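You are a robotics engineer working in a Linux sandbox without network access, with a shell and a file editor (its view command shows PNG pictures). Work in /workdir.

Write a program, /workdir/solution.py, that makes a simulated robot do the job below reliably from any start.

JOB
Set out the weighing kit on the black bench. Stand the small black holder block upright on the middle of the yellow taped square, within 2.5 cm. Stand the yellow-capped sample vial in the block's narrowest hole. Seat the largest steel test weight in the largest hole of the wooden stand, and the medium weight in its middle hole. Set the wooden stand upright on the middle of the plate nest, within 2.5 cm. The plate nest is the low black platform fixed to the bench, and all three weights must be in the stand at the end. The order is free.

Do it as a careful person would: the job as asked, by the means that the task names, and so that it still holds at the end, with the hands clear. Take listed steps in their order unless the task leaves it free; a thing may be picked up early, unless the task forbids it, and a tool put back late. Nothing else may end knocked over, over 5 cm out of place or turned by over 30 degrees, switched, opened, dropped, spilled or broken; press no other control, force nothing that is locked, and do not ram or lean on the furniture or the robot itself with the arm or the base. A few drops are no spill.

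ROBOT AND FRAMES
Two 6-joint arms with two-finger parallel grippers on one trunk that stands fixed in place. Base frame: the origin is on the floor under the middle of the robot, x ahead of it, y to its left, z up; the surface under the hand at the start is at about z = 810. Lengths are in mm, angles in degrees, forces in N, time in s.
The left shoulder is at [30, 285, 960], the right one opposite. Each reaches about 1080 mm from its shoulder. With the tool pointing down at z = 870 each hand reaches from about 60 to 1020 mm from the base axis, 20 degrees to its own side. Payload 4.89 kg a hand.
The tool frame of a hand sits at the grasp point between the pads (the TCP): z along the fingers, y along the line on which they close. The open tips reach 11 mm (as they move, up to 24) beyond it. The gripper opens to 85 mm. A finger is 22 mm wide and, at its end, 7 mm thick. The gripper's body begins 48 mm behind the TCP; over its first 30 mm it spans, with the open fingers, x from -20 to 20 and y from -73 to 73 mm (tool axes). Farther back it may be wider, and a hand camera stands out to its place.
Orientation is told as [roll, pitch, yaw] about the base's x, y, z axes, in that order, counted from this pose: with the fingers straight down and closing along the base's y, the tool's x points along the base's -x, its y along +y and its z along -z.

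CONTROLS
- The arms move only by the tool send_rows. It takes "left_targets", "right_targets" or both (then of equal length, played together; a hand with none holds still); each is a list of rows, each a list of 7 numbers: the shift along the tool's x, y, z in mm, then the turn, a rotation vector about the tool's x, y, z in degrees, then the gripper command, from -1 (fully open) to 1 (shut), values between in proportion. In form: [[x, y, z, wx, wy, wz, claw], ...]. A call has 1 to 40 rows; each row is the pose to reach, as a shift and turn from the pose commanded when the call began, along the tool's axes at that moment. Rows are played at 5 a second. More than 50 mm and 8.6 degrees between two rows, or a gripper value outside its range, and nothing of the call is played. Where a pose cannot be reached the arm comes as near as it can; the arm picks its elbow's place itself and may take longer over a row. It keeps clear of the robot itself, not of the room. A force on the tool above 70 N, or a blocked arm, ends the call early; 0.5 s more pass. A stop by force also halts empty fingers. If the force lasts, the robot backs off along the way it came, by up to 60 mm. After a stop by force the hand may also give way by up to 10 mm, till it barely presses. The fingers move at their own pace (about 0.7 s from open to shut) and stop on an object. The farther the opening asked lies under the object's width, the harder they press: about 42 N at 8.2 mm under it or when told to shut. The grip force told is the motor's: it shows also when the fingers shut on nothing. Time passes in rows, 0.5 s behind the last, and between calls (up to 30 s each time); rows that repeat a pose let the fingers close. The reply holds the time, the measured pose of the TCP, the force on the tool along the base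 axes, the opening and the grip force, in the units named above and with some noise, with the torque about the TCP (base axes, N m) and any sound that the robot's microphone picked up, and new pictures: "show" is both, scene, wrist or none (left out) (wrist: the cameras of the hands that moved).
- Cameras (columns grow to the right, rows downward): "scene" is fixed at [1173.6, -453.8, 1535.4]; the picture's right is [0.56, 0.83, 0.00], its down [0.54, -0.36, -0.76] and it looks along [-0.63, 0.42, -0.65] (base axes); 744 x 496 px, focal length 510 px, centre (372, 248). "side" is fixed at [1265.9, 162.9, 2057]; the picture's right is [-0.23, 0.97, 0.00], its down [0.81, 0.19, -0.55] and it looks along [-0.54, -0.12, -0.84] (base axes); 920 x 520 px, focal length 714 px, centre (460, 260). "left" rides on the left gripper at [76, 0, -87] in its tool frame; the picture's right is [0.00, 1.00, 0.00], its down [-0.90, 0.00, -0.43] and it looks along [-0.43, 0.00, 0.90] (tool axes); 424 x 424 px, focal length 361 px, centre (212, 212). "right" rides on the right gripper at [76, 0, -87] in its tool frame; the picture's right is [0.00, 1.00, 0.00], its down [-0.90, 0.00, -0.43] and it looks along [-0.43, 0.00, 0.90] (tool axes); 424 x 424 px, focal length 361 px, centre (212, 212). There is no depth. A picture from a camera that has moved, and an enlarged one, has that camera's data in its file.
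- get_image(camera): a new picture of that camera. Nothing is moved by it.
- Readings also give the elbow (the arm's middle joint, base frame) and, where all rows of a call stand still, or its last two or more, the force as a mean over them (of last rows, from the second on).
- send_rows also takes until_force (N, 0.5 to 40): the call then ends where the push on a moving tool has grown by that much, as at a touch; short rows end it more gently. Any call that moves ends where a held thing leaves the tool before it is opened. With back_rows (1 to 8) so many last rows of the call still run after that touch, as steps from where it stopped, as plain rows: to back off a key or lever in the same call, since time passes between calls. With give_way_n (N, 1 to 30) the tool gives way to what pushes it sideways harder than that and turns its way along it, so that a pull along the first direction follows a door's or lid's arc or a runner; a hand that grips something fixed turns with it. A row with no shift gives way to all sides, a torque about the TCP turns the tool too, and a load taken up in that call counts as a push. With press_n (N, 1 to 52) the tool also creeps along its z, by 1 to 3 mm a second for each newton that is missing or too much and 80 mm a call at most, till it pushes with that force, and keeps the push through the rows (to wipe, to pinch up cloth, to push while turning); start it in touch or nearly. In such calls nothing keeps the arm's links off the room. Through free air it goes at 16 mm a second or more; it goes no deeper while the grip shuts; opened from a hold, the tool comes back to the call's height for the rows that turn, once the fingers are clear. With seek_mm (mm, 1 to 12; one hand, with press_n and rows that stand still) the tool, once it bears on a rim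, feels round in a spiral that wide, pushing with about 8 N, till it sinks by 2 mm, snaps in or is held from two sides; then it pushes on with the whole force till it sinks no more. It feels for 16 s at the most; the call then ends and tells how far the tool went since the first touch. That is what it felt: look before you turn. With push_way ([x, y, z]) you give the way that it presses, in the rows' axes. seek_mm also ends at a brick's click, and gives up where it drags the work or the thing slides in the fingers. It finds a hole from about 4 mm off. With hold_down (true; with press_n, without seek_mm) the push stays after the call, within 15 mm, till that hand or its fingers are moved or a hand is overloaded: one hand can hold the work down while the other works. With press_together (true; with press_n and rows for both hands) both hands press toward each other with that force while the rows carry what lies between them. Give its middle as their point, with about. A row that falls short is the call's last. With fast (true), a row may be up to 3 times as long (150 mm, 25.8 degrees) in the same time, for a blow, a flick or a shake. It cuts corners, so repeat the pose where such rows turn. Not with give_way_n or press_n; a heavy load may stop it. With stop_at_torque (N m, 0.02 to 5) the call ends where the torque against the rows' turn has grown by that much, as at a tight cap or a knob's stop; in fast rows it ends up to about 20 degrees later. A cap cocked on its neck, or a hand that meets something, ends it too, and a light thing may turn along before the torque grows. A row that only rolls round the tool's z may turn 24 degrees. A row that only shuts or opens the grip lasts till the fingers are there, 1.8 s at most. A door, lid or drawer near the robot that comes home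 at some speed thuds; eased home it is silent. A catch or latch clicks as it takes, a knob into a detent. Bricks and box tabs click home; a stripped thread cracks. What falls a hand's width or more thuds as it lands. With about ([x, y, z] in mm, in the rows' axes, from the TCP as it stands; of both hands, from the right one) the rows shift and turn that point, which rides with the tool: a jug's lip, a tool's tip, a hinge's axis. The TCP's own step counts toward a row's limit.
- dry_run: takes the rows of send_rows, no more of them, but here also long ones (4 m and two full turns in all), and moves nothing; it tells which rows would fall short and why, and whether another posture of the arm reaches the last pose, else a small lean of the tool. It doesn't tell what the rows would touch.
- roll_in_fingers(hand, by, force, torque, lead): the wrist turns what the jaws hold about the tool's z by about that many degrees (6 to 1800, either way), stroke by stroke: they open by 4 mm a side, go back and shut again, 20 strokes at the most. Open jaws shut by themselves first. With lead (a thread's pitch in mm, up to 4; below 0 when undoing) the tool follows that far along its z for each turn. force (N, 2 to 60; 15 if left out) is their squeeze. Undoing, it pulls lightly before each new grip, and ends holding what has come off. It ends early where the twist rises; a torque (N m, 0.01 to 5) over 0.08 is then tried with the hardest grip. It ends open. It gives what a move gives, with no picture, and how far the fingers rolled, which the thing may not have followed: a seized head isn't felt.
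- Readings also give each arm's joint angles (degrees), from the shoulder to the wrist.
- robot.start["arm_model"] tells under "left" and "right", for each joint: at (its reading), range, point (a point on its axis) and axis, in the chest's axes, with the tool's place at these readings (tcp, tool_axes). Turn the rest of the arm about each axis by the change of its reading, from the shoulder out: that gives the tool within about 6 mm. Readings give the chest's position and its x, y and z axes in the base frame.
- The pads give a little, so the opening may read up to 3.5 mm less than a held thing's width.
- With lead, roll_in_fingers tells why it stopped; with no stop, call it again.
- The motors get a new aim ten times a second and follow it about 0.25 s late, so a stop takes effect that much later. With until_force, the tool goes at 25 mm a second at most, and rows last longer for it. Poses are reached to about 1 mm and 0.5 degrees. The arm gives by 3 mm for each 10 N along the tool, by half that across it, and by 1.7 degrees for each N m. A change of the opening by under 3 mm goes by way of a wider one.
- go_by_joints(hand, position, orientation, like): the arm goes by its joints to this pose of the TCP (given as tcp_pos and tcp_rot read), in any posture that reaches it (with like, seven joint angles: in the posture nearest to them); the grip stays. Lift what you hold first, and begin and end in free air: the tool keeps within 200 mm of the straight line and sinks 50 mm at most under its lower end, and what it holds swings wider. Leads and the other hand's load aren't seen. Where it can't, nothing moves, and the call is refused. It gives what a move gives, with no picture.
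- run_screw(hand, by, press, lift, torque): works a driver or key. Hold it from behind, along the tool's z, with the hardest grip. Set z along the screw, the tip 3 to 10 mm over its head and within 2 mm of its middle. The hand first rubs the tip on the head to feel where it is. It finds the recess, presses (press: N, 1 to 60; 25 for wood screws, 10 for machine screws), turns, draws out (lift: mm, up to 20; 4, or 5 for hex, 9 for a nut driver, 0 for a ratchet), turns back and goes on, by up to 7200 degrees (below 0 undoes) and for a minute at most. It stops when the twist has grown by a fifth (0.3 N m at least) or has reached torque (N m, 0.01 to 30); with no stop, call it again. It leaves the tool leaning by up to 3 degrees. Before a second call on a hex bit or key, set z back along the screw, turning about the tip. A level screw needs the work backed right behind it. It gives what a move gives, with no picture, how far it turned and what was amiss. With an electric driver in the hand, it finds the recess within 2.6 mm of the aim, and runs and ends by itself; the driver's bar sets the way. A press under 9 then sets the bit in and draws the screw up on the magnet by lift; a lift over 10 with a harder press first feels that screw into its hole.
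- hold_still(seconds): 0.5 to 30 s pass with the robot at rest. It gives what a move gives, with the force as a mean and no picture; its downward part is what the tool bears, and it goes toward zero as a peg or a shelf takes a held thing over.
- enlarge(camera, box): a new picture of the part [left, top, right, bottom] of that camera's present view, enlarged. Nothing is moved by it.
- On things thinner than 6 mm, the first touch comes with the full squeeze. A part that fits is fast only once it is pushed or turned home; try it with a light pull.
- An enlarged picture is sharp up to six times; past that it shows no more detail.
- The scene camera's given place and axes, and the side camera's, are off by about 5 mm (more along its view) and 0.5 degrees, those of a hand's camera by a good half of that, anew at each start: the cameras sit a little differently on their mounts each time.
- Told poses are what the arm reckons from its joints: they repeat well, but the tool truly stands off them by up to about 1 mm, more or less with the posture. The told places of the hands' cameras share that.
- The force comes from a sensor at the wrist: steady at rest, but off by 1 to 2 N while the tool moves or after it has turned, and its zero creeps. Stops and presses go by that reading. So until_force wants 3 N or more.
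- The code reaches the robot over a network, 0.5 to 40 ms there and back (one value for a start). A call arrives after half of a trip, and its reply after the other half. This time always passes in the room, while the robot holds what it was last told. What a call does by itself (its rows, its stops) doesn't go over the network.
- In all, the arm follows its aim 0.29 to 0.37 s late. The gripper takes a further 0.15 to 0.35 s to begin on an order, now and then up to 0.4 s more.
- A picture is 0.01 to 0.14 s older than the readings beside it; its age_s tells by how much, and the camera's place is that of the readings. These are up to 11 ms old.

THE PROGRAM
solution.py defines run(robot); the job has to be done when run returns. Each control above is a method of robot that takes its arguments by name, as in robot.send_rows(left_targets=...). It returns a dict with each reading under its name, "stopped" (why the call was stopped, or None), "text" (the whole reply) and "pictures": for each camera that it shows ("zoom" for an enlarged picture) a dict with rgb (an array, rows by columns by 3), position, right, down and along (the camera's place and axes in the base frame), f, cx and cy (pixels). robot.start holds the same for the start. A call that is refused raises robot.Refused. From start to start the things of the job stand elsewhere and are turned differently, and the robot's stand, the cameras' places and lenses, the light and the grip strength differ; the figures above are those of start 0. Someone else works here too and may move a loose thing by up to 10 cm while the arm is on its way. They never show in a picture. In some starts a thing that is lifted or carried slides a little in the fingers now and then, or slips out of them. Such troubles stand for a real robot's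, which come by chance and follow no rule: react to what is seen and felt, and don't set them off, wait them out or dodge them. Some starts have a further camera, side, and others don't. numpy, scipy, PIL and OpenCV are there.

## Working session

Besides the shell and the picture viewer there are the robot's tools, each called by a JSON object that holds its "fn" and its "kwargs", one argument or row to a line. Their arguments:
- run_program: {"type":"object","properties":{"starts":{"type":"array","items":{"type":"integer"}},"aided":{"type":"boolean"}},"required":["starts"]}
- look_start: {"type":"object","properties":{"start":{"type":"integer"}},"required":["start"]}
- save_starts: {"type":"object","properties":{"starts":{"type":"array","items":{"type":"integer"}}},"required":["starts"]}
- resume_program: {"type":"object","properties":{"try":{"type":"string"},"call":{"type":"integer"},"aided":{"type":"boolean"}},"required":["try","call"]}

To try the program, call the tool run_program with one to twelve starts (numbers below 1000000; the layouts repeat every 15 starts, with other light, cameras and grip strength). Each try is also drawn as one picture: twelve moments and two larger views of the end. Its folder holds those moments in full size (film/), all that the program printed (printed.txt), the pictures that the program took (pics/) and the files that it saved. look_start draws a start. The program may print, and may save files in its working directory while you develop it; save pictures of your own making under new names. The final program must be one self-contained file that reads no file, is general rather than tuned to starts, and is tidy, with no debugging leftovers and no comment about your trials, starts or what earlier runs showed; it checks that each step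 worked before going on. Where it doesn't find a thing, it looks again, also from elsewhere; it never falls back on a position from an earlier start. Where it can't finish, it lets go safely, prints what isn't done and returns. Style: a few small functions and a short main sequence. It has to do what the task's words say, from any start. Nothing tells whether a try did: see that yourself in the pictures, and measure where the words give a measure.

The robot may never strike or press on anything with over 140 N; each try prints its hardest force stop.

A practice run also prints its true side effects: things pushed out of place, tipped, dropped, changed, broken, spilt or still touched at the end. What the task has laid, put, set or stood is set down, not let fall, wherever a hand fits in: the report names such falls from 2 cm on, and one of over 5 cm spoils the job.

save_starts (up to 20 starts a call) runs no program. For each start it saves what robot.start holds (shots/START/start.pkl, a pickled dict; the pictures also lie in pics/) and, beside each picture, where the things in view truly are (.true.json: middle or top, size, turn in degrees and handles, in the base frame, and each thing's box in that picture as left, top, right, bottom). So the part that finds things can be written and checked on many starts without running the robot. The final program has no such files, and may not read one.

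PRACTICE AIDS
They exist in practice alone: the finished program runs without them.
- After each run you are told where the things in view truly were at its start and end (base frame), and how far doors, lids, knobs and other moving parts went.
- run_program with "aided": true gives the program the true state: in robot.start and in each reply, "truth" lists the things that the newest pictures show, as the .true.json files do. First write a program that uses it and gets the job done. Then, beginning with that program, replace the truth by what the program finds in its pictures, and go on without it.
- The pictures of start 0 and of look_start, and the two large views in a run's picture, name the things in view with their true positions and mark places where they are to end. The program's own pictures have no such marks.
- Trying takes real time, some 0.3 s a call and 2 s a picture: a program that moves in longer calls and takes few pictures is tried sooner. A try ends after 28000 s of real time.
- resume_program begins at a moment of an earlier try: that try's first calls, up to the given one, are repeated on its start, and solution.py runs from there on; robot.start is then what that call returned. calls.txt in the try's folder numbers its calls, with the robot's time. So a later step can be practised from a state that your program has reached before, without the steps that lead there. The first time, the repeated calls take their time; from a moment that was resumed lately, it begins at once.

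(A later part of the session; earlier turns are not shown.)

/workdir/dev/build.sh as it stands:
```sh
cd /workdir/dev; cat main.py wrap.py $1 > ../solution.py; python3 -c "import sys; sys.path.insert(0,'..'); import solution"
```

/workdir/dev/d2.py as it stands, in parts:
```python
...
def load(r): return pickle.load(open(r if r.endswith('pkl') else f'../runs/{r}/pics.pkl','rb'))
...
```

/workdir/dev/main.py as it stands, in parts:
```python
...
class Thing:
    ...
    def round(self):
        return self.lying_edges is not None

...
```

{"fn": "run_program", "kwargs": {
  "starts": [200,201,202,203,204,205,206,207,208,209,210,211]
}}

```text
start 200: the program ran to its end; ended at 340 s after 225 calls; force stops 0; side effects: none; picture: runs/030_start200/film.png
truly, at the start (base frame, mm): vial holder block middle [1027.0, 44.0, 836.0], turned 147.0 degrees; yellow taped square top [492.0, 190.0, 810.0], turned -90.0 degrees; sample vial middle [498.0, -83.0, 833.0], turned -51.0 degrees; holder block narrow hole top [1030.0, 26.0, 835.0], turned 147.0 degrees; hundred gram test weight middle [497.0, -20.0, 829.0], turned -157.0 degrees; 100 gram hole of the stand top [368.0, 180.0, 816.0], turned -90.0 degrees; fifty gram test weight middle [329.0, 228.0, 825.0], turned -17.0 degrees; 50 gram hole of the stand top [368.0, 145.0, 816.0], turned -90.0 degrees; test weight stand middle [368.0, 148.0, 818.0], turned -90.0 degrees; plate nest top [735.0, 353.0, 839.0], turned -90.0 degrees; microplate lid middle [492.0, 314.0, 823.0], turned -90.0 degrees; microplate middle [492.0, 314.0, 817.0], turned -90.0 degrees; sample vial middle [535.0, 494.0, 836.0], turned -71.0 degrees; vial rack middle [505.0, 484.0, 824.0], turned -90.0 degrees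; twenty gram test weight middle [368.0, 114.0, 827.0], turned -90.0 degrees; sample vial middle [475.0, 534.0, 836.0], turned -104.0 degrees
truly, at the end (base frame, mm): vial holder block middle [492.0, 191.0, 836.0], turned 150.0 degrees; yellow taped square top [492.0, 190.0, 810.0], turned -90.0 degrees; sample vial middle [496.0, 172.0, 858.0], turned -52.0 degrees; holder block narrow hole top [496.0, 173.0, 835.0], turned 150.0 degrees; hundred gram test weight middle [739.0, 384.0, 864.0], turned 142.0 degrees; 100 gram hole of the stand top [738.0, 384.0, 845.0], turned -91.0 degrees; fifty gram test weight middle [738.0, 349.0, 860.0], turned -93.0 degrees; 50 gram hole of the stand top [737.0, 349.0, 845.0], turned -91.0 degrees; test weight stand middle [737.0, 352.0, 847.0], turned -91.0 degrees; plate nest top [735.0, 353.0, 839.0], turned -90.0 degrees
truly, parts that move: front clamp jaw slides from -1 (shut) to 3 (open) mm: -1.1 at the start, -1.1 to -1.1 on the way, -1.1 at the end; rear clamp jaw slides from -1 (shut) to 3 (open) mm: -1.1 at the start, -1.1 to -1.1 on the way, -1.1 at the end; balance calibrate key slides from 0 (shut) to 2 (open) mm: -0 at the start, -0 to -0 on the way, -0 at the end; balance tare key slides from 0 (shut) to 2 (open) mm: -0 at the start, -0 to -0 on the way, -0 at the end
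The weighing kit is set out.

start 201: the program ran to its end; ended at 1031 s after 937 calls; force stops 0; side effects: weight on the floor; picture: runs/030_start201/film.png
truly, at the start (base frame, mm): vial holder block middle [890.0, 58.0, 836.0], turned -5.0 degrees; yellow taped square top [492.0, 40.0, 810.0], turned -90.0 degrees; sample vial middle [446.0, -12.0, 833.0], turned 93.0 degrees; holder block narrow hole top [879.0, 72.0, 835.0], turned -5.0 degrees; hundred gram test weight middle [363.0, -173.0, 829.0], turned 95.0 degrees; 100 gram hole of the stand top [318.0, 18.0, 816.0], turned -90.0 degrees; fifty gram test weight middle [295.0, 173.0, 825.0], turned 134.0 degrees; 50 gram hole of the stand top [318.0, -17.0, 816.0], turned -90.0 degrees; test weight stand middle [318.0, -14.0, 818.0], turned -90.0 degrees; plate nest top [735.0, 203.0, 839.0], turned -90.0 degrees; sample vial middle [485.0, 370.0, 836.0], turned -71.0 degrees; microplate lid middle [442.0, 190.0, 823.0], turned -90.0 degrees; microplate middle [442.0, 190.0, 817.0], turned -90.0 degrees; vial rack middle [455.0, 360.0, 824.0], turned -90.0 degrees; sample vial middle [485.0, 410.0, 836.0], turned -102.0 degrees; sample vial middle [425.0, 410.0, 836.0], turned -104.0 degrees
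truly, at the end (base frame, mm): vial holder block middle [494.0, 40.0, 836.0], turned -15.0 degrees; yellow taped square top [492.0, 40.0, 810.0], turned -90.0 degrees; sample vial middle [485.0, 56.0, 858.0], turned 103.0 degrees; holder block narrow hole top [485.0, 56.0, 835.0], turned -15.0 degrees; hundred gram test weight middle [738.0, 235.0, 864.0], turned 73.0 degrees; 100 gram hole of the stand top [738.0, 234.0, 845.0], turned -92.0 degrees; fifty gram test weight middle [309.0, 167.0, 9.0], turned -132.0 degrees; 50 gram hole of the stand top [737.0, 199.0, 845.0], turned -92.0 degrees; test weight stand middle [737.0, 202.0, 847.0], turned -92.0 degrees; plate nest top [735.0, 203.0, 839.0], turned -90.0 degrees
truly, parts that move: front clamp jaw slides from -1 (shut) to 3 (open) mm: -1.1 at the start, -1.1 to -1.1 on the way, -1.1 at the end; rear clamp jaw slides from -1 (shut) to 3 (open) mm: -1.1 at the start, -1.1 to -1.1 on the way, -1.1 at the end; emergency stop slides from 0 (shut) to 6 (open) mm: 0 at the start, 0 to 0 on the way, 0 at the end; clamp valve turns from 0 (shut) to 90 (open) degrees: 0 at the start, 0 to 0 on the way, 0 at the end; air pump switch turns from 0 (shut) to 90 (open) degrees: 0 at the start, 0 to 0 on the way, 0 at the end; shaker heat dial turns from -60 (shut) to 60 (open) degrees: -60 at the start, -60 to -60 on the way, -60 at the end; shaker run key slides from 0 (shut) to 2 (open) mm: -0 at the start, -0 to -0 on the way, -0 at the end
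the largest weight was not lifted
stopped in row 13 (left hand): the held thing left the tool; the commanded pose is now the measured one
no room to take the medium weight
the medium weight was not found
no room to take the medium weight
no room to take the medium weight
no room to take the medium weight
no room to take the medium weight
no room to take the medium weight
no room to take the medium weight
no room to take the medium weight
no room to take the medium weight
no room to take the medium weight
no room to take the medium weight
Not in place: medium weight

start 202: the program ran to its end; ended at 470 s after 320 calls; force stops 0; side effects: none; picture: runs/030_start202/film.png
truly, at the start (base frame, mm): vial holder block middle [1089.0, -440.0, 836.0], turned -92.0 degrees; yellow taped square top [492.0, -310.0, 810.0], turned -90.0 degrees; sample vial middle [608.0, -535.0, 833.0], turned -121.0 degrees; holder block narrow hole top [1103.0, -428.0, 835.0], turned -92.0 degrees; hundred gram test weight middle [444.0, -451.0, 829.0], turned 160.0 degrees; 100 gram hole of the stand top [281.0, -302.0, 816.0], turned -90.0 degrees; fifty gram test weight middle [266.0, -171.0, 825.0], turned -160.0 degrees; 50 gram hole of the stand top [281.0, -337.0, 816.0], turned -90.0 degrees; test weight stand middle [281.0, -334.0, 818.0], turned -90.0 degrees; plate nest top [734.0, -146.0, 839.0], turned -90.0 degrees; sample vial middle [448.0, 20.0, 836.0], turned -71.0 degrees; vial rack middle [418.0, 10.0, 824.0], turned -90.0 degrees; microplate lid middle [405.0, -160.0, 823.0], turned -90.0 degrees; sample vial middle [388.0, 60.0, 836.0], turned -104.0 degrees; microplate middle [405.0, -160.0, 817.0], turned -90.0 degrees; sample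 vial middle [448.0, 60.0, 836.0], turned -102.0 degrees
truly, at the end (base frame, mm): vial holder block middle [492.0, -310.0, 836.0], turned -121.0 degrees; yellow taped square top [492.0, -310.0, 810.0], turned -90.0 degrees; sample vial middle [510.0, -306.0, 858.0], turned -123.0 degrees; holder block narrow hole top [510.0, -306.0, 835.0], turned -121.0 degrees; hundred gram test weight middle [737.0, -114.0, 864.0], turned 64.0 degrees; 100 gram hole of the stand top [737.0, -115.0, 845.0], turned -90.0 degrees; fifty gram test weight middle [737.0, -150.0, 860.0], turned 169.0 degrees; 50 gram hole of the stand top [737.0, -150.0, 845.0], turned -90.0 degrees; test weight stand middle [737.0, -147.0, 847.0], turned -90.0 degrees; plate nest top [734.0, -146.0, 839.0], turned -90.0 degrees
truly, parts that move: front clamp jaw slides from -1 (shut) to 3 (open) mm: -1.1 at the start, -1.1 to -1.1 on the way, -1.1 at the end; rear clamp jaw slides from -1 (shut) to 3 (open) mm: -1.1 at the start, -1.1 to -1.1 on the way, -1.1 at the end; emergency stop slides from 0 (shut) to 6 (open) mm: 0 at the start, 0 to 0 on the way, 0 at the end; clamp valve turns from 0 (shut) to 90 (open) degrees: 0 at the start, 0 to 0 on the way, 0 at the end; balance calibrate key slides from 0 (shut) to 2 (open) mm: -0 at the start, -0 to -0 on the way, -0 at the end; balance tare key slides from 0 (shut) to 2 (open) mm: -0 at the start, -0 to -0 on the way, -0 at the end
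the largest weight was not lifted
the fingers did not get hold of the largest weight
stopped in row 12 (right hand): the held thing left the tool; the commanded pose is now the measured one
stopped in row 13 (right hand): the held thing left the tool; the commanded pose is now the measured one
The weighing kit is set out.

start 203: the program ran to its end; ended at 322 s after 232 calls; force stops 0; side effects: none; picture: runs/030_start203/film.png
truly, at the start (base frame, mm): vial holder block middle [943.0, -58.0, 836.0], turned 139.0 degrees; yellow taped square top [492.0, -60.0, 810.0], turned -90.0 degrees; sample vial middle [426.0, -86.0, 833.0], turned 88.0 degrees; holder block narrow hole top [944.0, -76.0, 835.0], turned 139.0 degrees; hundred gram test weight middle [340.0, -229.0, 829.0], turned 93.0 degrees; 100 gram hole of the stand top [212.0, -15.0, 816.0], turned -90.0 degrees; fifty gram test weight middle [210.0, 53.0, 825.0], turned -90.0 degrees; 50 gram hole of the stand top [212.0, -50.0, 816.0], turned -90.0 degrees; test weight stand middle [212.0, -47.0, 818.0], turned -90.0 degrees; plate nest top [734.0, 104.0, 839.0], turned -90.0 degrees; sample vial middle [505.0, 270.0, 836.0], turned -71.0 degrees; sample vial middle [505.0, 310.0, 836.0], turned -102.0 degrees; vial rack middle [475.0, 260.0, 824.0], turned -90.0 degrees; microplate lid middle [462.0, 90.0, 823.0], turned -90.0 degrees; microplate middle [462.0, 90.0, 817.0], turned -90.0 degrees; front clamp jaw middle [830.0, 113.0, 925.0], slid to -1.1 (shut -1.0, open 3.0)
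truly, at the end (base frame, mm): vial holder block middle [493.0, -61.0, 836.0], turned 134.0 degrees; yellow taped square top [492.0, -60.0, 810.0], turned -90.0 degrees; sample vial middle [491.0, -79.0, 858.0], turned 86.0 degrees; holder block narrow hole top [492.0, -79.0, 835.0], turned 134.0 degrees; hundred gram test weight middle [736.0, 135.0, 864.0], turned 3.0 degrees; 100 gram hole of the stand top [736.0, 135.0, 845.0], turned -90.0 degrees; fifty gram test weight middle [735.0, 101.0, 860.0], turned 1.0 degrees; 50 gram hole of the stand top [736.0, 100.0, 845.0], turned -90.0 degrees; test weight stand middle [736.0, 103.0, 847.0], turned -90.0 degrees; plate nest top [734.0, 104.0, 839.0], turned -90.0 degrees
truly, parts that move: front clamp jaw slides from -1 (shut) to 3 (open) mm: -1.1 at the start, -1.1 to -1.1 on the way, -1.1 at the end; rear clamp jaw slides from -1 (shut) to 3 (open) mm: -1.1 at the start, -1.1 to -1.1 on the way, -1.1 at the end; emergency stop slides from 0 (shut) to 6 (open) mm: 0 at the start, 0 to 0 on the way, 0 at the end
The weighing kit is set out.

start 204: the program ran to its end; ended at 356 s after 233 calls; force stops 0; side effects: none; picture: runs/030_start204/film.png
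truly, at the start (base frame, mm): vial holder block middle [900.0, -156.0, 836.0], turned 11.0 degrees; yellow taped square top [492.0, -10.0, 810.0], turned -90.0 degrees; sample vial middle [623.0, -288.0, 833.0], turned -132.0 degrees; holder block narrow hole top [885.0, -145.0, 835.0], turned 11.0 degrees; hundred gram test weight middle [473.0, -110.0, 829.0], turned 95.0 degrees; 100 gram hole of the stand top [357.0, 25.0, 816.0], turned -90.0 degrees; fifty gram test weight middle [379.0, 199.0, 825.0], turned -115.0 degrees; 50 gram hole of the stand top [357.0, -10.0, 816.0], turned -90.0 degrees; test weight stand middle [357.0, -7.0, 818.0], turned -90.0 degrees; plate nest top [735.0, 153.0, 839.0], turned -90.0 degrees; microplate lid middle [463.0, 140.0, 823.0], turned -90.0 degrees; sample vial middle [506.0, 320.0, 836.0], turned -71.0 degrees; microplate middle [463.0, 140.0, 817.0], turned -90.0 degrees; vial rack middle [476.0, 310.0, 824.0], turned -90.0 degrees; sample vial middle [506.0, 360.0, 836.0], turned -102.0 degrees; twenty gram test weight middle [357.0, -41.0, 827.0], turned -90.0 degrees
truly, at the end (base frame, mm): vial holder block middle [491.0, -6.0, 836.0], turned 7.0 degrees; yellow taped square top [492.0, -10.0, 810.0], turned -90.0 degrees; sample vial middle [477.0, 5.0, 858.0], turned -141.0 degrees; holder block narrow hole top [477.0, 6.0, 835.0], turned 7.0 degrees; hundred gram test weight middle [736.0, 184.0, 864.0], turned 6.0 degrees; 100 gram hole of the stand top [736.0, 183.0, 845.0], turned -90.0 degrees; fifty gram test weight middle [736.0, 147.0, 860.0], turned 155.0 degrees; 50 gram hole of the stand top [736.0, 148.0, 845.0], turned -90.0 degrees; test weight stand middle [736.0, 151.0, 847.0], turned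 -90.0 degrees; plate nest top [735.0, 153.0, 839.0], turned -90.0 degrees
truly, parts that move: front clamp jaw slides from -1 (shut) to 3 (open) mm: -1.1 at the start, -1.1 to -1.1 on the way, -1.1 at the end; rear clamp jaw slides from -1 (shut) to 3 (open) mm: -1.1 at the start, -1.1 to -1.1 on the way, -1.1 at the end; emergency stop slides from 0 (shut) to 6 (open) mm: 0 at the start, 0 to 0 on the way, 0 at the end
The weighing kit is set out.

start 205: the program ran to its end; ended at 346 s after 245 calls; force stops 0; side effects: none; picture: runs/030_start205/film.png
truly, at the start (base frame, mm): vial holder block middle [777.0, -94.0, 836.0], turned -124.0 degrees; yellow taped square top [492.0, -10.0, 810.0], turned -90.0 degrees; sample vial middle [383.0, -202.0, 833.0], turned 130.0 degrees; holder block narrow hole top [795.0, -91.0, 835.0], turned -124.0 degrees; hundred gram test weight middle [329.0, -183.0, 829.0], turned -166.0 degrees; 100 gram hole of the stand top [285.0, 67.0, 816.0], turned -90.0 degrees; fifty gram test weight middle [240.0, 158.0, 825.0], turned 0.0 degrees; 50 gram hole of the stand top [285.0, 32.0, 816.0], turned -90.0 degrees; test weight stand middle [285.0, 35.0, 818.0], turned -90.0 degrees; plate nest top [735.0, 153.0, 839.0], turned -90.0 degrees; glass vial middle [851.0, 163.0, 962.0], turned -60.0 degrees; emergency stop middle [731.0, 465.0, 899.0], slid to 0.0 (shut 0.0, open 6.0); front clamp jaw middle [830.0, 163.0, 925.0], slid to -1.1 (shut -1.0, open 3.0); clamp valve middle [655.0, 468.0, 862.0], turned to 0.0 degrees (shut 0.0, open 90.0); rear clamp jaw middle [873.0, 163.0, 925.0], slid to -1.1 (shut -1.0, open 3.0); sample vial middle [464.0, 320.0, 836.0], turned -71.0 degrees
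truly, at the end (base frame, mm): vial holder block middle [492.0, -11.0, 836.0], turned -136.0 degrees; yellow taped square top [492.0, -10.0, 810.0], turned -90.0 degrees; sample vial middle [511.0, -12.0, 858.0], turned 129.0 degrees; holder block narrow hole top [510.0, -11.0, 835.0], turned -136.0 degrees; hundred gram test weight middle [737.0, 183.0, 864.0], turned 103.0 degrees; 100 gram hole of the stand top [738.0, 183.0, 845.0], turned -90.0 degrees; fifty gram test weight middle [737.0, 148.0, 860.0], turned -90.0 degrees; 50 gram hole of the stand top [738.0, 148.0, 845.0], turned -90.0 degrees; test weight stand middle [738.0, 151.0, 847.0], turned -90.0 degrees; plate nest top [735.0, 153.0, 839.0], turned -90.0 degrees
truly, parts that move: emergency stop slides from 0 (shut) to 6 (open) mm: 0 at the start, 0 to 0 on the way, 0 at the end; front clamp jaw slides from -1 (shut) to 3 (open) mm: -1.1 at the start, -1.1 to -1.1 on the way, -1.1 at the end; clamp valve turns from 0 (shut) to 90 (open) degrees: 0 at the start, 0 to 0 on the way, 0 at the end; rear clamp jaw slides from -1 (shut) to 3 (open) mm: -1.1 at the start, -1.1 to -1.1 on the way, -1.1 at the end
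The weighing kit is set out.

start 206: the program ran to its end; ended at 324 s after 232 calls; force stops 0; side effects: none; picture: runs/030_start206/film.png
truly, at the start (base frame, mm): vial holder block middle [885.0, -48.0, 836.0], turned -92.0 degrees; yellow taped square top [492.0, 40.0, 810.0], turned -90.0 degrees; sample vial middle [366.0, 95.0, 833.0], turned 23.0 degrees; holder block narrow hole top [899.0, -36.0, 835.0], turned -92.0 degrees; hundred gram test weight middle [468.0, -36.0, 829.0], turned -4.0 degrees; 100 gram hole of the stand top [251.0, 104.0, 816.0], turned -90.0 degrees; fifty gram test weight middle [272.0, 196.0, 825.0], turned -172.0 degrees; 50 gram hole of the stand top [251.0, 69.0, 816.0], turned -90.0 degrees; test weight stand middle [251.0, 72.0, 818.0], turned -90.0 degrees; plate nest top [734.0, 204.0, 839.0], turned -90.0 degrees; sample vial middle [459.0, 370.0, 836.0], turned -71.0 degrees; sample vial middle [459.0, 410.0, 836.0], turned -102.0 degrees; vial rack middle [429.0, 360.0, 824.0], turned -90.0 degrees; sample vial middle [399.0, 410.0, 836.0], turned -104.0 degrees; clamp valve middle [655.0, 518.0, 862.0], turned to 0.0 degrees (shut 0.0, open 90.0); emergency stop middle [731.0, 515.0, 899.0], slid to 0.0 (shut 0.0, open 6.0)
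truly, at the end (base frame, mm): vial holder block middle [494.0, 41.0, 836.0], turned -135.0 degrees; yellow taped square top [492.0, 40.0, 810.0], turned -90.0 degrees; sample vial middle [512.0, 41.0, 858.0], turned 24.0 degrees; holder block narrow hole top [513.0, 40.0, 835.0], turned -135.0 degrees; hundred gram test weight middle [738.0, 235.0, 864.0], turned 10.0 degrees; 100 gram hole of the stand top [737.0, 235.0, 845.0], turned -91.0 degrees; fifty gram test weight middle [737.0, 201.0, 860.0], turned -143.0 degrees; 50 gram hole of the stand top [737.0, 200.0, 845.0], turned -91.0 degrees; test weight stand middle [737.0, 203.0, 847.0], turned -91.0 degrees; plate nest top [734.0, 204.0, 839.0], turned -90.0 degrees
truly, parts that move: clamp valve turns from 0 (shut) to 90 (open) degrees: 0 at the start, 0 to 0 on the way, 0 at the end; emergency stop slides from 0 (shut) to 6 (open) mm: 0 at the start, 0 to 0 on the way, 0 at the end; front clamp jaw slides from -1 (shut) to 3 (open) mm: -1.1 at the start, -1.1 to -1.1 on the way, -1.1 at the end; rear clamp jaw slides from -1 (shut) to 3 (open) mm: -1.1 at the start, -1.1 to -1.1 on the way, -1.1 at the end
The weighing kit is set out.

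start 207: the program ran to its end; ended at 333 s after 227 calls; force stops 0; side effects: none; picture: runs/030_start207/film.png
truly, at the start (base frame, mm): vial holder block middle [901.0, -91.0, 836.0], turned -84.0 degrees; yellow taped square top [492.0, -60.0, 810.0], turned -90.0 degrees; sample vial middle [217.0, -226.0, 833.0], turned -24.0 degrees; holder block narrow hole top [913.0, -77.0, 835.0], turned -84.0 degrees; hundred gram test weight middle [422.0, -217.0, 829.0], turned 71.0 degrees; 100 gram hole of the stand top [228.0, -70.0, 816.0], turned -90.0 degrees; fifty gram test weight middle [240.0, -21.0, 825.0], turned -25.0 degrees; 50 gram hole of the stand top [228.0, -105.0, 816.0], turned -90.0 degrees; test weight stand middle [228.0, -102.0, 818.0], turned -90.0 degrees; plate nest top [735.0, 103.0, 839.0], turned -90.0 degrees; microplate lid middle [432.0, 90.0, 823.0], turned -90.0 degrees; microplate middle [432.0, 90.0, 817.0], turned -90.0 degrees; sample vial middle [475.0, 270.0, 836.0], turned -71.0 degrees; vial rack middle [445.0, 260.0, 824.0], turned -90.0 degrees; front clamp jaw middle [830.0, 113.0, 925.0], slid to -1.1 (shut -1.0, open 3.0); glass vial middle [851.0, 113.0, 962.0], turned -60.0 degrees
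truly, at the end (base frame, mm): vial holder block middle [491.0, -60.0, 836.0], turned -75.0 degrees; yellow taped square top [492.0, -60.0, 810.0], turned -90.0 degrees; sample vial middle [501.0, -45.0, 858.0], turned -25.0 degrees; holder block narrow hole top [501.0, -44.0, 835.0], turned -75.0 degrees; hundred gram test weight middle [735.0, 135.0, 864.0], turned -20.0 degrees; 100 gram hole of the stand top [736.0, 135.0, 845.0], turned -91.0 degrees; fifty gram test weight middle [735.0, 100.0, 860.0], turned -11.0 degrees; 50 gram hole of the stand top [736.0, 100.0, 845.0], turned -91.0 degrees; test weight stand middle [736.0, 103.0, 847.0], turned -91.0 degrees; plate nest top [735.0, 103.0, 839.0], turned -90.0 degrees
truly, parts that move: front clamp jaw slides from -1 (shut) to 3 (open) mm: -1.1 at the start, -1.1 to -1.1 on the way, -1.1 at the end; rear clamp jaw slides from -1 (shut) to 3 (open) mm: -1.1 at the start, -1.1 to -1.1 on the way, -1.1 at the end; emergency stop slides from 0 (shut) to 6 (open) mm: 0 at the start, 0 to 0 on the way, 0 at the end
The weighing kit is set out.

start 208: the program ran to its end; ended at 313 s after 222 calls; force stops 0; side effects: none; picture: runs/030_start208/film.png
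truly, at the start (base frame, mm): vial holder block middle [774.0, -102.0, 836.0], turned 114.0 degrees; yellow taped square top [492.0, -10.0, 810.0], turned -90.0 degrees; sample vial middle [603.0, -110.0, 833.0], turned -19.0 degrees; holder block narrow hole top [767.0, -119.0, 835.0], turned 114.0 degrees; hundred gram test weight middle [287.0, -32.0, 829.0], turned 162.0 degrees; 100 gram hole of the stand top [226.0, 87.0, 816.0], turned -90.0 degrees; fifty gram test weight middle [253.0, 190.0, 825.0], turned 62.0 degrees; 50 gram hole of the stand top [226.0, 52.0, 816.0], turned -90.0 degrees; test weight stand middle [226.0, 55.0, 818.0], turned -90.0 degrees; plate nest top [735.0, 153.0, 839.0], turned -90.0 degrees; sample vial middle [482.0, 320.0, 836.0], turned -71.0 degrees; vial rack middle [452.0, 310.0, 824.0], turned -90.0 degrees; sample vial middle [482.0, 360.0, 836.0], turned -102.0 degrees; microplate lid middle [439.0, 140.0, 823.0], turned -90.0 degrees; microplate middle [439.0, 140.0, 817.0], turned -90.0 degrees; sample vial middle [422.0, 360.0, 836.0], turned -104.0 degrees
truly, at the end (base frame, mm): vial holder block middle [494.0, -8.0, 836.0], turned 134.0 degrees; yellow taped square top [492.0, -10.0, 810.0], turned -90.0 degrees; sample vial middle [493.0, -26.0, 858.0], turned -17.0 degrees; holder block narrow hole top [493.0, -26.0, 835.0], turned 134.0 degrees; hundred gram test weight middle [737.0, 186.0, 864.0], turned -108.0 degrees; 100 gram hole of the stand top [737.0, 185.0, 845.0], turned -90.0 degrees; fifty gram test weight middle [737.0, 150.0, 860.0], turned 107.0 degrees; 50 gram hole of the stand top [737.0, 150.0, 845.0], turned -90.0 degrees; test weight stand middle [737.0, 153.0, 847.0], turned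 -90.0 degrees; plate nest top [735.0, 153.0, 839.0], turned -90.0 degrees
truly, parts that move: front clamp jaw slides from -1 (shut) to 3 (open) mm: -1.1 at the start, -1.1 to -1.1 on the way, -1.1 at the end; rear clamp jaw slides from -1 (shut) to 3 (open) mm: -1.1 at the start, -1.1 to -1.1 on the way, -1.1 at the end; emergency stop slides from 0 (shut) to 6 (open) mm: 0 at the start, 0 to 0 on the way, 0 at the end
The weighing kit is set out.

start 209: the program ran to its end; ended at 355 s after 239 calls; force stops 0; side effects: none; picture: runs/030_start209/film.png
truly, at the start (base frame, mm): vial holder block middle [944.0, -38.0, 836.0], turned 82.0 degrees; yellow taped square top [492.0, -10.0, 810.0], turned -90.0 degrees; sample vial middle [584.0, -301.0, 833.0], turned -152.0 degrees; holder block narrow hole top [929.0, -49.0, 835.0], turned 82.0 degrees; hundred gram test weight middle [370.0, -180.0, 829.0], turned -163.0 degrees; 100 gram hole of the stand top [351.0, -10.0, 816.0], turned -90.0 degrees; fifty gram test weight middle [227.0, 155.0, 825.0], turned 125.0 degrees; 50 gram hole of the stand top [351.0, -45.0, 816.0], turned -90.0 degrees; test weight stand middle [351.0, -42.0, 818.0], turned -90.0 degrees; plate nest top [735.0, 153.0, 839.0], turned -90.0 degrees; microplate lid middle [372.0, 140.0, 823.0], turned -90.0 degrees; sample vial middle [415.0, 320.0, 836.0], turned -71.0 degrees; twenty gram test weight middle [351.0, -76.0, 827.0], turned -90.0 degrees; microplate middle [372.0, 140.0, 817.0], turned -90.0 degrees; vial rack middle [385.0, 310.0, 824.0], turned -90.0 degrees; sample vial middle [415.0, 360.0, 836.0], turned -102.0 degrees
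truly, at the end (base frame, mm): vial holder block middle [492.0, -10.0, 836.0], turned 60.0 degrees; yellow taped square top [492.0, -10.0, 810.0], turned -90.0 degrees; sample vial middle [474.0, -14.0, 858.0], turned -147.0 degrees; holder block narrow hole top [474.0, -14.0, 835.0], turned 60.0 degrees; hundred gram test weight middle [737.0, 185.0, 864.0], turned -73.0 degrees; 100 gram hole of the stand top [736.0, 185.0, 845.0], turned -90.0 degrees; fifty gram test weight middle [735.0, 150.0, 860.0], turned 34.0 degrees; 50 gram hole of the stand top [736.0, 150.0, 845.0], turned -90.0 degrees; test weight stand middle [736.0, 153.0, 847.0], turned -90.0 degrees; plate nest top [735.0, 153.0, 839.0], turned -90.0 degrees
truly, parts that move: front clamp jaw slides from -1 (shut) to 3 (open) mm: -1.1 at the start, -1.1 to -1.1 on the way, -1.1 at the end; rear clamp jaw slides from -1 (shut) to 3 (open) mm: -1.1 at the start, -1.1 to -1.1 on the way, -1.1 at the end; emergency stop slides from 0 (shut) to 6 (open) mm: 0 at the start, 0 to 0 on the way, 0 at the end
The weighing kit is set out.

start 210: the program ran to its end; ended at 334 s after 225 calls; force stops 0; side effects: none; picture: runs/030_start210/film.png
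truly, at the start (base frame, mm): vial holder block middle [918.0, -108.0, 836.0], turned 175.0 degrees; yellow taped square top [492.0, -60.0, 810.0], turned -90.0 degrees; sample vial middle [503.0, -148.0, 833.0], turned -126.0 degrees; holder block narrow hole top [929.0, -123.0, 835.0], turned 175.0 degrees; hundred gram test weight middle [427.0, -66.0, 829.0], turned 64.0 degrees; 100 gram hole of the stand top [244.0, 50.0, 816.0], turned -90.0 degrees; fifty gram test weight middle [266.0, 254.0, 825.0], turned -52.0 degrees; 50 gram hole of the stand top [244.0, 15.0, 816.0], turned -90.0 degrees; test weight stand middle [244.0, 18.0, 818.0], turned -90.0 degrees; plate nest top [735.0, 103.0, 839.0], turned -90.0 degrees; emergency stop middle [731.0, 415.0, 899.0], slid to 0.0 (shut 0.0, open 6.0); clamp valve middle [655.0, 418.0, 862.0], turned to 0.0 degrees (shut 0.0, open 90.0); air pump switch middle [655.0, 478.0, 862.0], turned to 0.0 degrees (shut 0.0, open 90.0); shaker heat dial middle [654.0, 543.0, 862.0], turned to -60.0 degrees (shut -60.0, open 60.0); shaker run key middle [733.0, 544.0, 876.0], slid to -0.0 (shut 0.0, open 2.0); front clamp jaw middle [830.0, 113.0, 925.0], slid to -1.1 (shut -1.0, open 3.0)
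truly, at the end (base frame, mm): vial holder block middle [491.0, -60.0, 836.0], turned 149.0 degrees; yellow taped square top [492.0, -60.0, 810.0], turned -90.0 degrees; sample vial middle [495.0, -79.0, 858.0], turned -127.0 degrees; holder block narrow hole top [495.0, -78.0, 835.0], turned 149.0 degrees; hundred gram test weight middle [737.0, 131.0, 864.0], turned -28.0 degrees; 100 gram hole of the stand top [736.0, 131.0, 845.0], turned -91.0 degrees; fifty gram test weight middle [736.0, 95.0, 860.0], turned 37.0 degrees; 50 gram hole of the stand top [736.0, 96.0, 845.0], turned -91.0 degrees; test weight stand middle [736.0, 99.0, 847.0], turned -91.0 degrees; plate nest top [735.0, 103.0, 839.0], turned -90.0 degrees
truly, parts that move: emergency stop slides from 0 (shut) to 6 (open) mm: 0 at the start, 0 to 0 on the way, 0 at the end; clamp valve turns from 0 (shut) to 90 (open) degrees: 0 at the start, 0 to 0 on the way, 0 at the end; air pump switch turns from 0 (shut) to 90 (open) degrees: 0 at the start, 0 to 0 on the way, 0 at the end; shaker heat dial turns from -60 (shut) to 60 (open) degrees: -60 at the start, -60 to -60 on the way, -60 at the end; shaker run key slides from 0 (shut) to 2 (open) mm: -0 at the start, -0 to -0 on the way, -0 at the end; front clamp jaw slides from -1 (shut) to 3 (open) mm: -1.1 at the start, -1.1 to -1.1 on the way, -1.1 at the end; rear clamp jaw slides from -1 (shut) to 3 (open) mm: -1.1 at the start, -1.1 to -1.1 on the way, -1.1 at the end
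The weighing kit is set out.

start 211: the program ran to its end; ended at 453 s after 301 calls; force stops 0; side effects: none; picture: runs/030_start211/film.png
truly, at the start (base frame, mm): vial holder block middle [864.0, -151.0, 836.0], turned 40.0 degrees; yellow taped square top [492.0, -10.0, 810.0], turned -90.0 degrees; sample vial middle [499.0, -196.0, 833.0], turned -36.0 degrees; holder block narrow hole top [846.0, -149.0, 835.0], turned 40.0 degrees; hundred gram test weight middle [425.0, -70.0, 829.0], turned -21.0 degrees; 100 gram hole of the stand top [272.0, 24.0, 816.0], turned -90.0 degrees; fifty gram test weight middle [351.0, 152.0, 825.0], turned 88.0 degrees; 50 gram hole of the stand top [272.0, -11.0, 816.0], turned -90.0 degrees; test weight stand middle [272.0, -8.0, 818.0], turned -90.0 degrees; plate nest top [735.0, 153.0, 839.0], turned -90.0 degrees; microplate lid middle [492.0, 111.0, 823.0], turned -90.0 degrees; sample vial middle [535.0, 291.0, 836.0], turned -71.0 degrees; microplate middle [492.0, 111.0, 817.0], turned -90.0 degrees; vial rack middle [505.0, 281.0, 824.0], turned -90.0 degrees; sample vial middle [535.0, 331.0, 836.0], turned -102.0 degrees; sample vial middle [475.0, 331.0, 836.0], turned -104.0 degrees
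truly, at the end (base frame, mm): vial holder block middle [491.0, -8.0, 836.0], turned 30.0 degrees; yellow taped square top [492.0, -10.0, 810.0], turned -90.0 degrees; sample vial middle [474.0, -3.0, 858.0], turned -34.0 degrees; holder block narrow hole top [474.0, -2.0, 835.0], turned 30.0 degrees; hundred gram test weight middle [736.0, 185.0, 864.0], turned 11.0 degrees; 100 gram hole of the stand top [737.0, 184.0, 845.0], turned -91.0 degrees; fifty gram test weight middle [737.0, 150.0, 860.0], turned -3.0 degrees; 50 gram hole of the stand top [736.0, 149.0, 845.0], turned -91.0 degrees; test weight stand middle [736.0, 152.0, 847.0], turned -91.0 degrees; plate nest top [735.0, 153.0, 839.0], turned -90.0 degrees
truly, parts that move: front clamp jaw slides from -1 (shut) to 3 (open) mm: -1.1 at the start, -1.1 to -1.1 on the way, -1.1 at the end; rear clamp jaw slides from -1 (shut) to 3 (open) mm: -1.1 at the start, -1.1 to -1.1 on the way, -1.1 at the end; emergency stop slides from 0 (shut) to 6 (open) mm: 0 at the start, 0 to 0 on the way, 0 at the end
the largest weight was not lifted
The weighing kit is set out.
```

```bash
cd /workdir; python3 dev/ends.py 030; cp dev/a.png dev/ends030.png; for d in runs/030_start*; do [ $d = runs/030_start201 ] || rm -rf $d/pics; done; ls runs/030_start201/pics | wc -l; sh dev/build.sh
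```

```text
1376
```

View /workdir/dev/ends030.png

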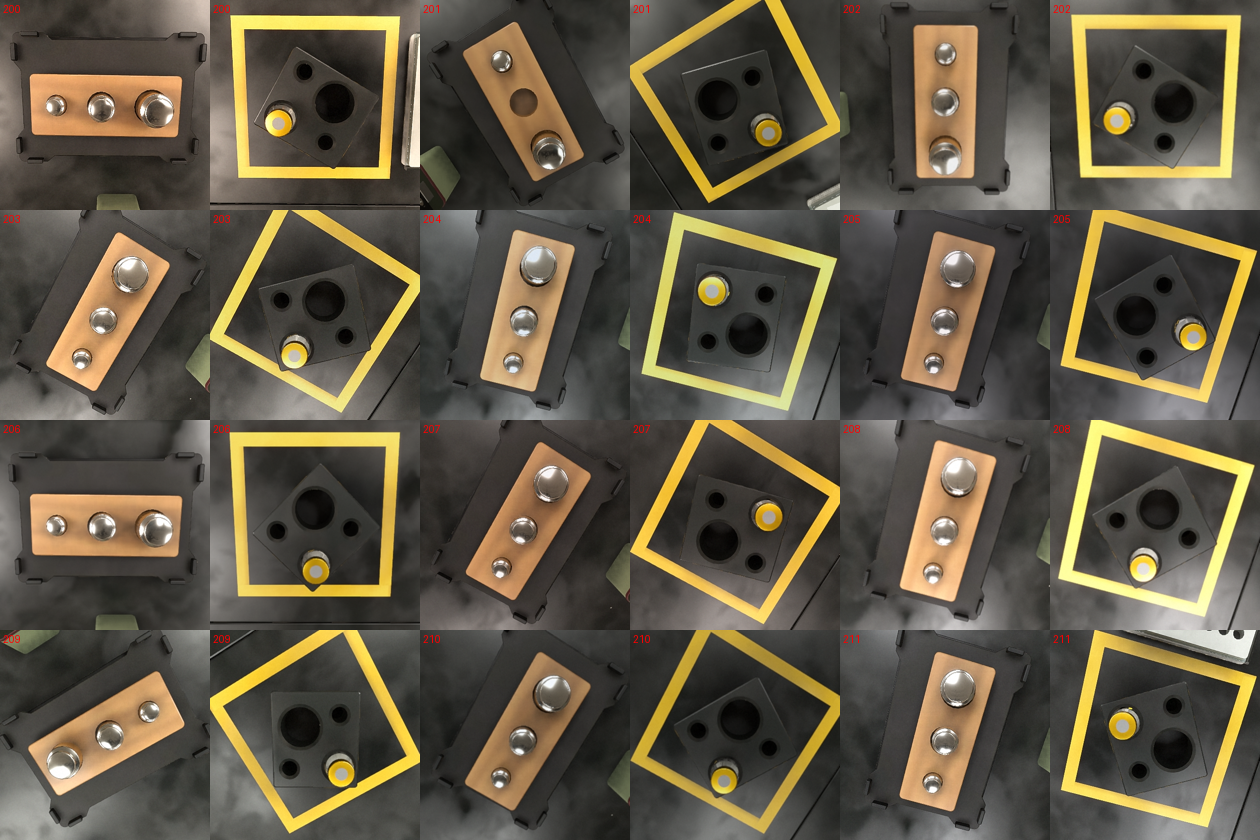

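View /workdir/runs/030_start201/film.png

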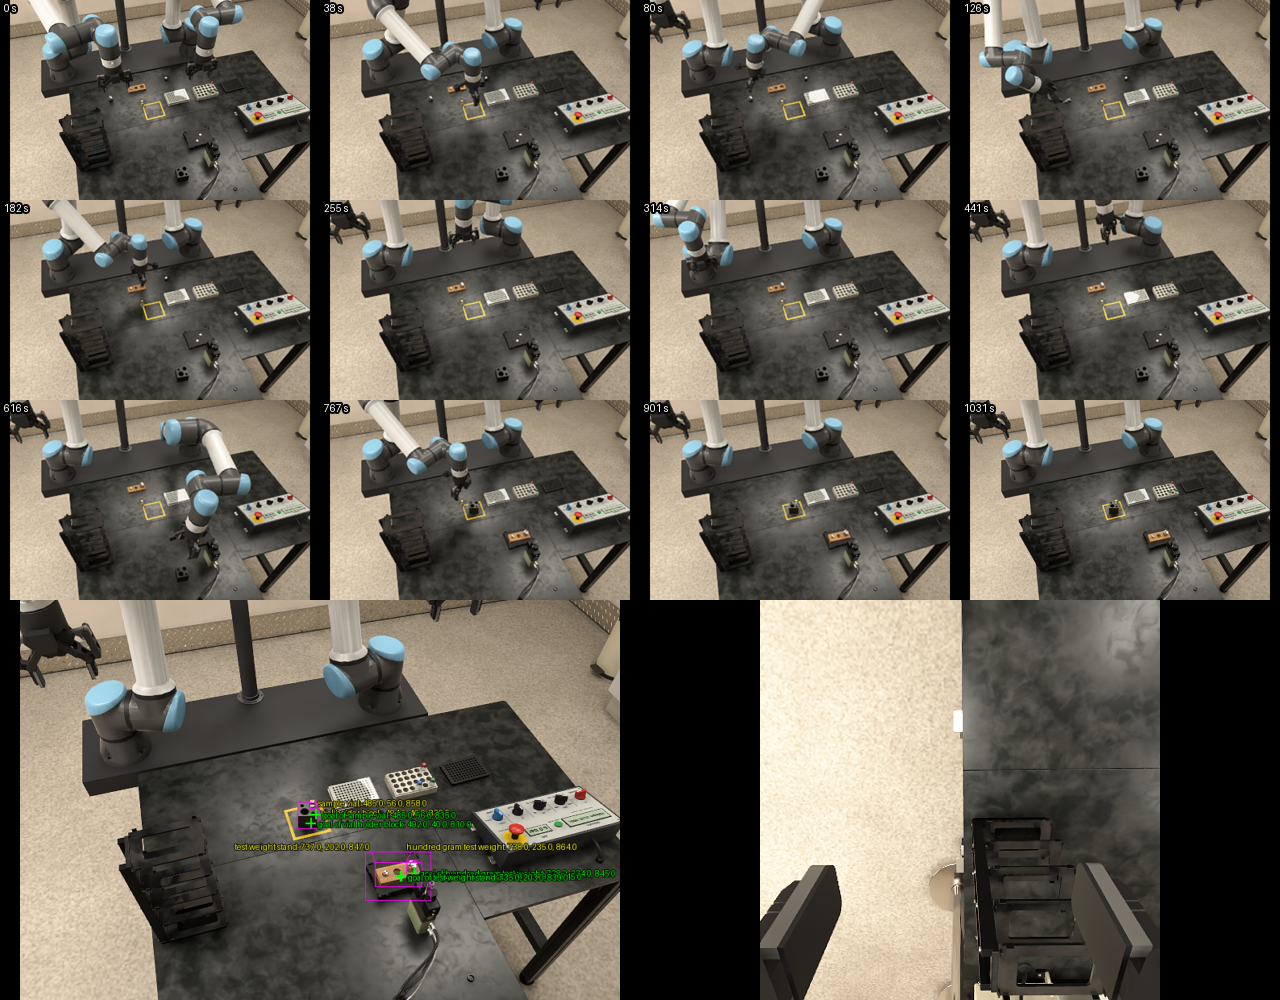

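{"fn": "run_program", "kwargs": {
  "starts": [201],
  "aided": true
}}

```text
start 201: the program ran to its end; ended at 326 s after 233 calls; force stops 0; side effects: none; picture: runs/031_start201/film.png
truly, at the start (base frame, mm): vial holder block middle [890.0, 58.0, 836.0], turned -5.0 degrees; yellow taped square top [492.0, 40.0, 810.0], turned -90.0 degrees; sample vial middle [446.0, -12.0, 833.0], turned 93.0 degrees; holder block narrow hole top [879.0, 72.0, 835.0], turned -5.0 degrees; hundred gram test weight middle [363.0, -173.0, 829.0], turned 95.0 degrees; 100 gram hole of the stand top [318.0, 18.0, 816.0], turned -90.0 degrees; fifty gram test weight middle [295.0, 173.0, 825.0], turned 134.0 degrees; 50 gram hole of the stand top [318.0, -17.0, 816.0], turned -90.0 degrees; test weight stand middle [318.0, -14.0, 818.0], turned -90.0 degrees; plate nest top [735.0, 203.0, 839.0], turned -90.0 degrees; sample vial middle [485.0, 370.0, 836.0], turned -71.0 degrees; microplate lid middle [442.0, 190.0, 823.0], turned -90.0 degrees; microplate middle [442.0, 190.0, 817.0], turned -90.0 degrees; vial rack middle [455.0, 360.0, 824.0], turned -90.0 degrees; sample vial middle [485.0, 410.0, 836.0], turned -102.0 degrees; sample vial middle [425.0, 410.0, 836.0], turned -104.0 degrees
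truly, at the end (base frame, mm): vial holder block middle [494.0, 41.0, 836.0], turned -14.0 degrees; yellow taped square top [492.0, 40.0, 810.0], turned -90.0 degrees; sample vial middle [485.0, 57.0, 858.0], turned 106.0 degrees; holder block narrow hole top [485.0, 57.0, 835.0], turned -14.0 degrees; hundred gram test weight middle [736.0, 234.0, 864.0], turned 7.0 degrees; 100 gram hole of the stand top [737.0, 233.0, 845.0], turned -91.0 degrees; fifty gram test weight middle [736.0, 197.0, 860.0], turned 43.0 degrees; 50 gram hole of the stand top [736.0, 198.0, 845.0], turned -91.0 degrees; test weight stand middle [736.0, 201.0, 847.0], turned -91.0 degrees; plate nest top [735.0, 203.0, 839.0], turned -90.0 degrees
truly, parts that move: front clamp jaw slides from -1 (shut) to 3 (open) mm: -1.1 at the start, -1.1 to -1.1 on the way, -1.1 at the end; rear clamp jaw slides from -1 (shut) to 3 (open) mm: -1.1 at the start, -1.1 to -1.1 on the way, -1.1 at the end; emergency stop slides from 0 (shut) to 6 (open) mm: 0 at the start, 0 to 0 on the way, 0 at the end
```

```bash
cd /workdir; rm -rf runs/031_start201/pics; awk '$2>195 && $2<300' runs/030_start201/calls.txt | awk '{printf "%s:%s:%s ", $1,$2,substr($4,1,1)}'; echo; ls runs/030_start201/pics | sort -n | sed -n '1,12p' | tr '\n' ' '; cat runs/030_start201/pics/$(ls runs/030_start201/pics | sort -n | grep json | sed -n 100p)
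```

```text
119:195.9:s 120:195.9:g 121:196.0:e 122:196.2:g 123:196.3:e 124:196.6:g 125:198.5:s 126:198.5:g 127:198.6:e 128:205.7:s 129:210.0:s 130:210.0:g 131:210.1:e 132:211.9:s 133:213.7:s 134:216.7:s 135:217.9:s 136:219.4:s 137:222.0:s 138:225.0:s 139:226.4:s 140:228.6:s 141:230.5:s 142:230.5:g 143:230.5:e 144:230.8:g 145:230.9:e 146:235.8:s 147:235.8:g 148:235.9:e 149:236.1:e 150:236.5:e 151:237.5:e 152:239.8:s 153:239.8:g 154:239.8:e 155:240.1:e 156:240.5:e 157:240.9:e 158:241.8:e 159:242.1:e 160:242.5:e 161:244.8:s 162:244.8:g 163:244.8:e 164:245.1:e 165:245.4:e 166:245.8:e 167:246.2:e 168:247.0:e 169:247.3:e 170:250.6:s 171:250.7:g 172:250.7:e 173:251.1:e 174:251.9:e 175:252.2:e 176:255.0:s 177:255.0:g 178:255.0:e 179:255.6:e 180:255.9:e 181:257.3:e 182:260.2:s 183:260.2:g 184:260.2:e 185:260.4:e 186:260.8:e 187:264.1:s 188:264.1:g 189:264.2:e 190:264.6:e 191:268.1:s 192:268.1:g 193:268.2:e 194:268.6:e 195:268.9:e 196:269.4:e 197:270.4:e 198:273.2:s 199:273.2:g 200:273.3:e 201:273.7:e 202:274.7:e 203:275.1:e 204:275.5:e 205:275.9:e 206:278.6:s 207:278.6:g 208:278.7:e 209:279.1:e 210:279.5:e 211:280.4:e 212:280.8:e 213:283.5:s 214:283.5:g 215:283.6:e 216:284.0:e 217:284.4:e 218:284.8:e 219:285.2:e 220:288.4:s 221:288.4:g 222:288.5:e 223:288.8:e 224:289.3:e 225:290.4:e 226:290.8:e 227:293.1:s 228:293.1:g 229:293.1:e 230:296.2:s 231:296.2:g 232:296.3:e 233:296.7:e 234:297.1:e 235:297.4:e 236:298.5:e 237:298.9:e 238:299.2:e 239:299.7:e 
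000_left.json 000_left.png 000_right.json 000_right.png 000_scene.json 000_scene.png 000_side.json 000_side.png 004_scene.json 004_scene.png 006_left.json 006_left.png {"position": [265.8, 39.9, 1228.1], "right": [-0.0013, 1.0, 0.0004], "down": [0.9635, 0.0011, 0.2675], "along": [0.2675, 0.0007, -0.9635], "f": 360.8, "cx": 212.0, "cy": 212.0, "age_s": 0.036}
```

```bash
cd /workdir; cat > dev/ps.py <<'E'
import sys, glob, json
from PIL import Image, ImageDraw
r = sys.argv[1]; idx = eval(sys.argv[2]); cols = int(sys.argv[3]); S = int(sys.argv[4])
fs = [f for i in idx for f in glob.glob(f'/workdir/runs/{r}/pics/{i:03d}_*.png')]
sheet = Image.new('RGB', (S * cols, S * ((len(fs) + cols - 1) // cols)))
for n, f in enumerate(fs):
    im = Image.open(f).convert('RGB').resize((S, S)); j = json.load(open(f[:-3] + 'json'))
    ImageDraw.Draw(im).text((3, 3), f.split('/')[-1] + ' ' + str([round(x) for x in j['position']]), fill='red'); sheet.paste(im, (S * (n % cols), S * (n // cols)))
sheet.save('/workdir/dev/a.png')
E
python3 dev/ps.py 030_start201 "[130,142,144,147,153,162,171,177]" 4 320
```

```text
(no output)
```

View /workdir/dev/a.png

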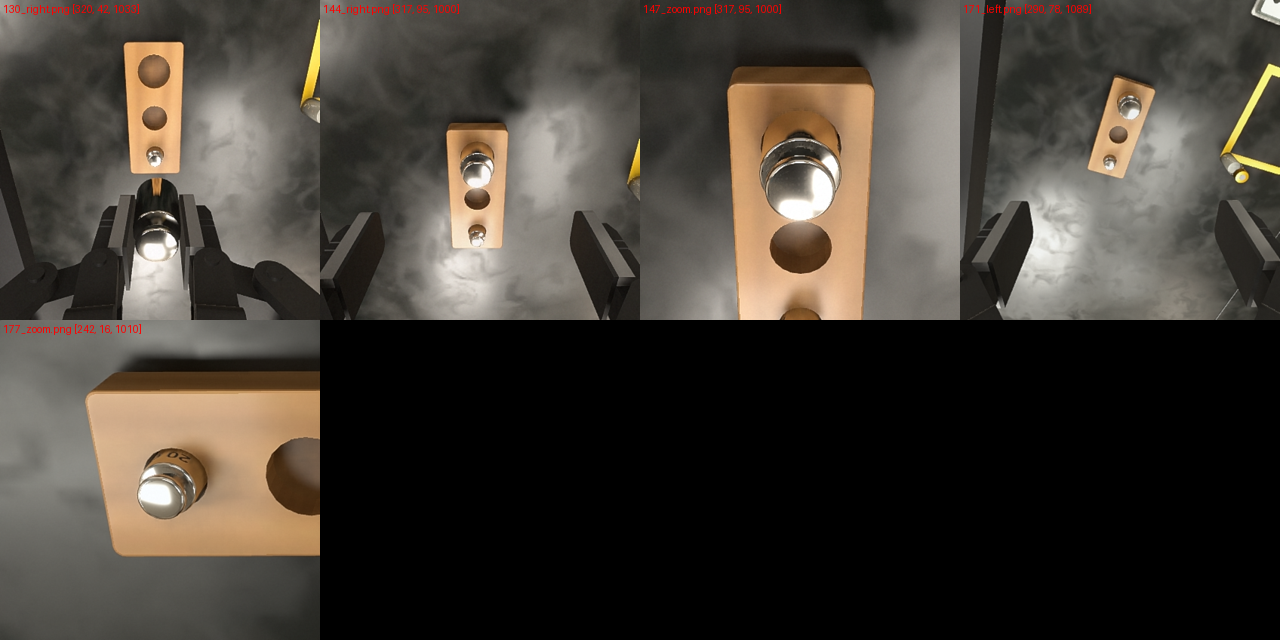

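```bash
cd /workdir; ls runs/030_start201/pics | grep -E 'left.png|right.png' | sort -n | awk -F_ '$1>146 && $1<260' | tr '\n' ' '; python3 dev/ps.py 030_start201 "[$(ls runs/030_start201/pics | grep -E 'left.png|right.png' | sort -n | awk -F_ '$1>150 && $1<235 {printf "%d,", $1}' | cut -d, -f1-12)]" 4 320
```

```text
148_right.png 150_right.png 155_left.png 169_left.png 171_left.png 174_left.png 180_left.png 190_left.png 199_left.png 206_left.png 212_left.png 217_left.png 221_left.png 229_left.png 237_left.png 245_left.png 252_left.png 259_left.png 
```

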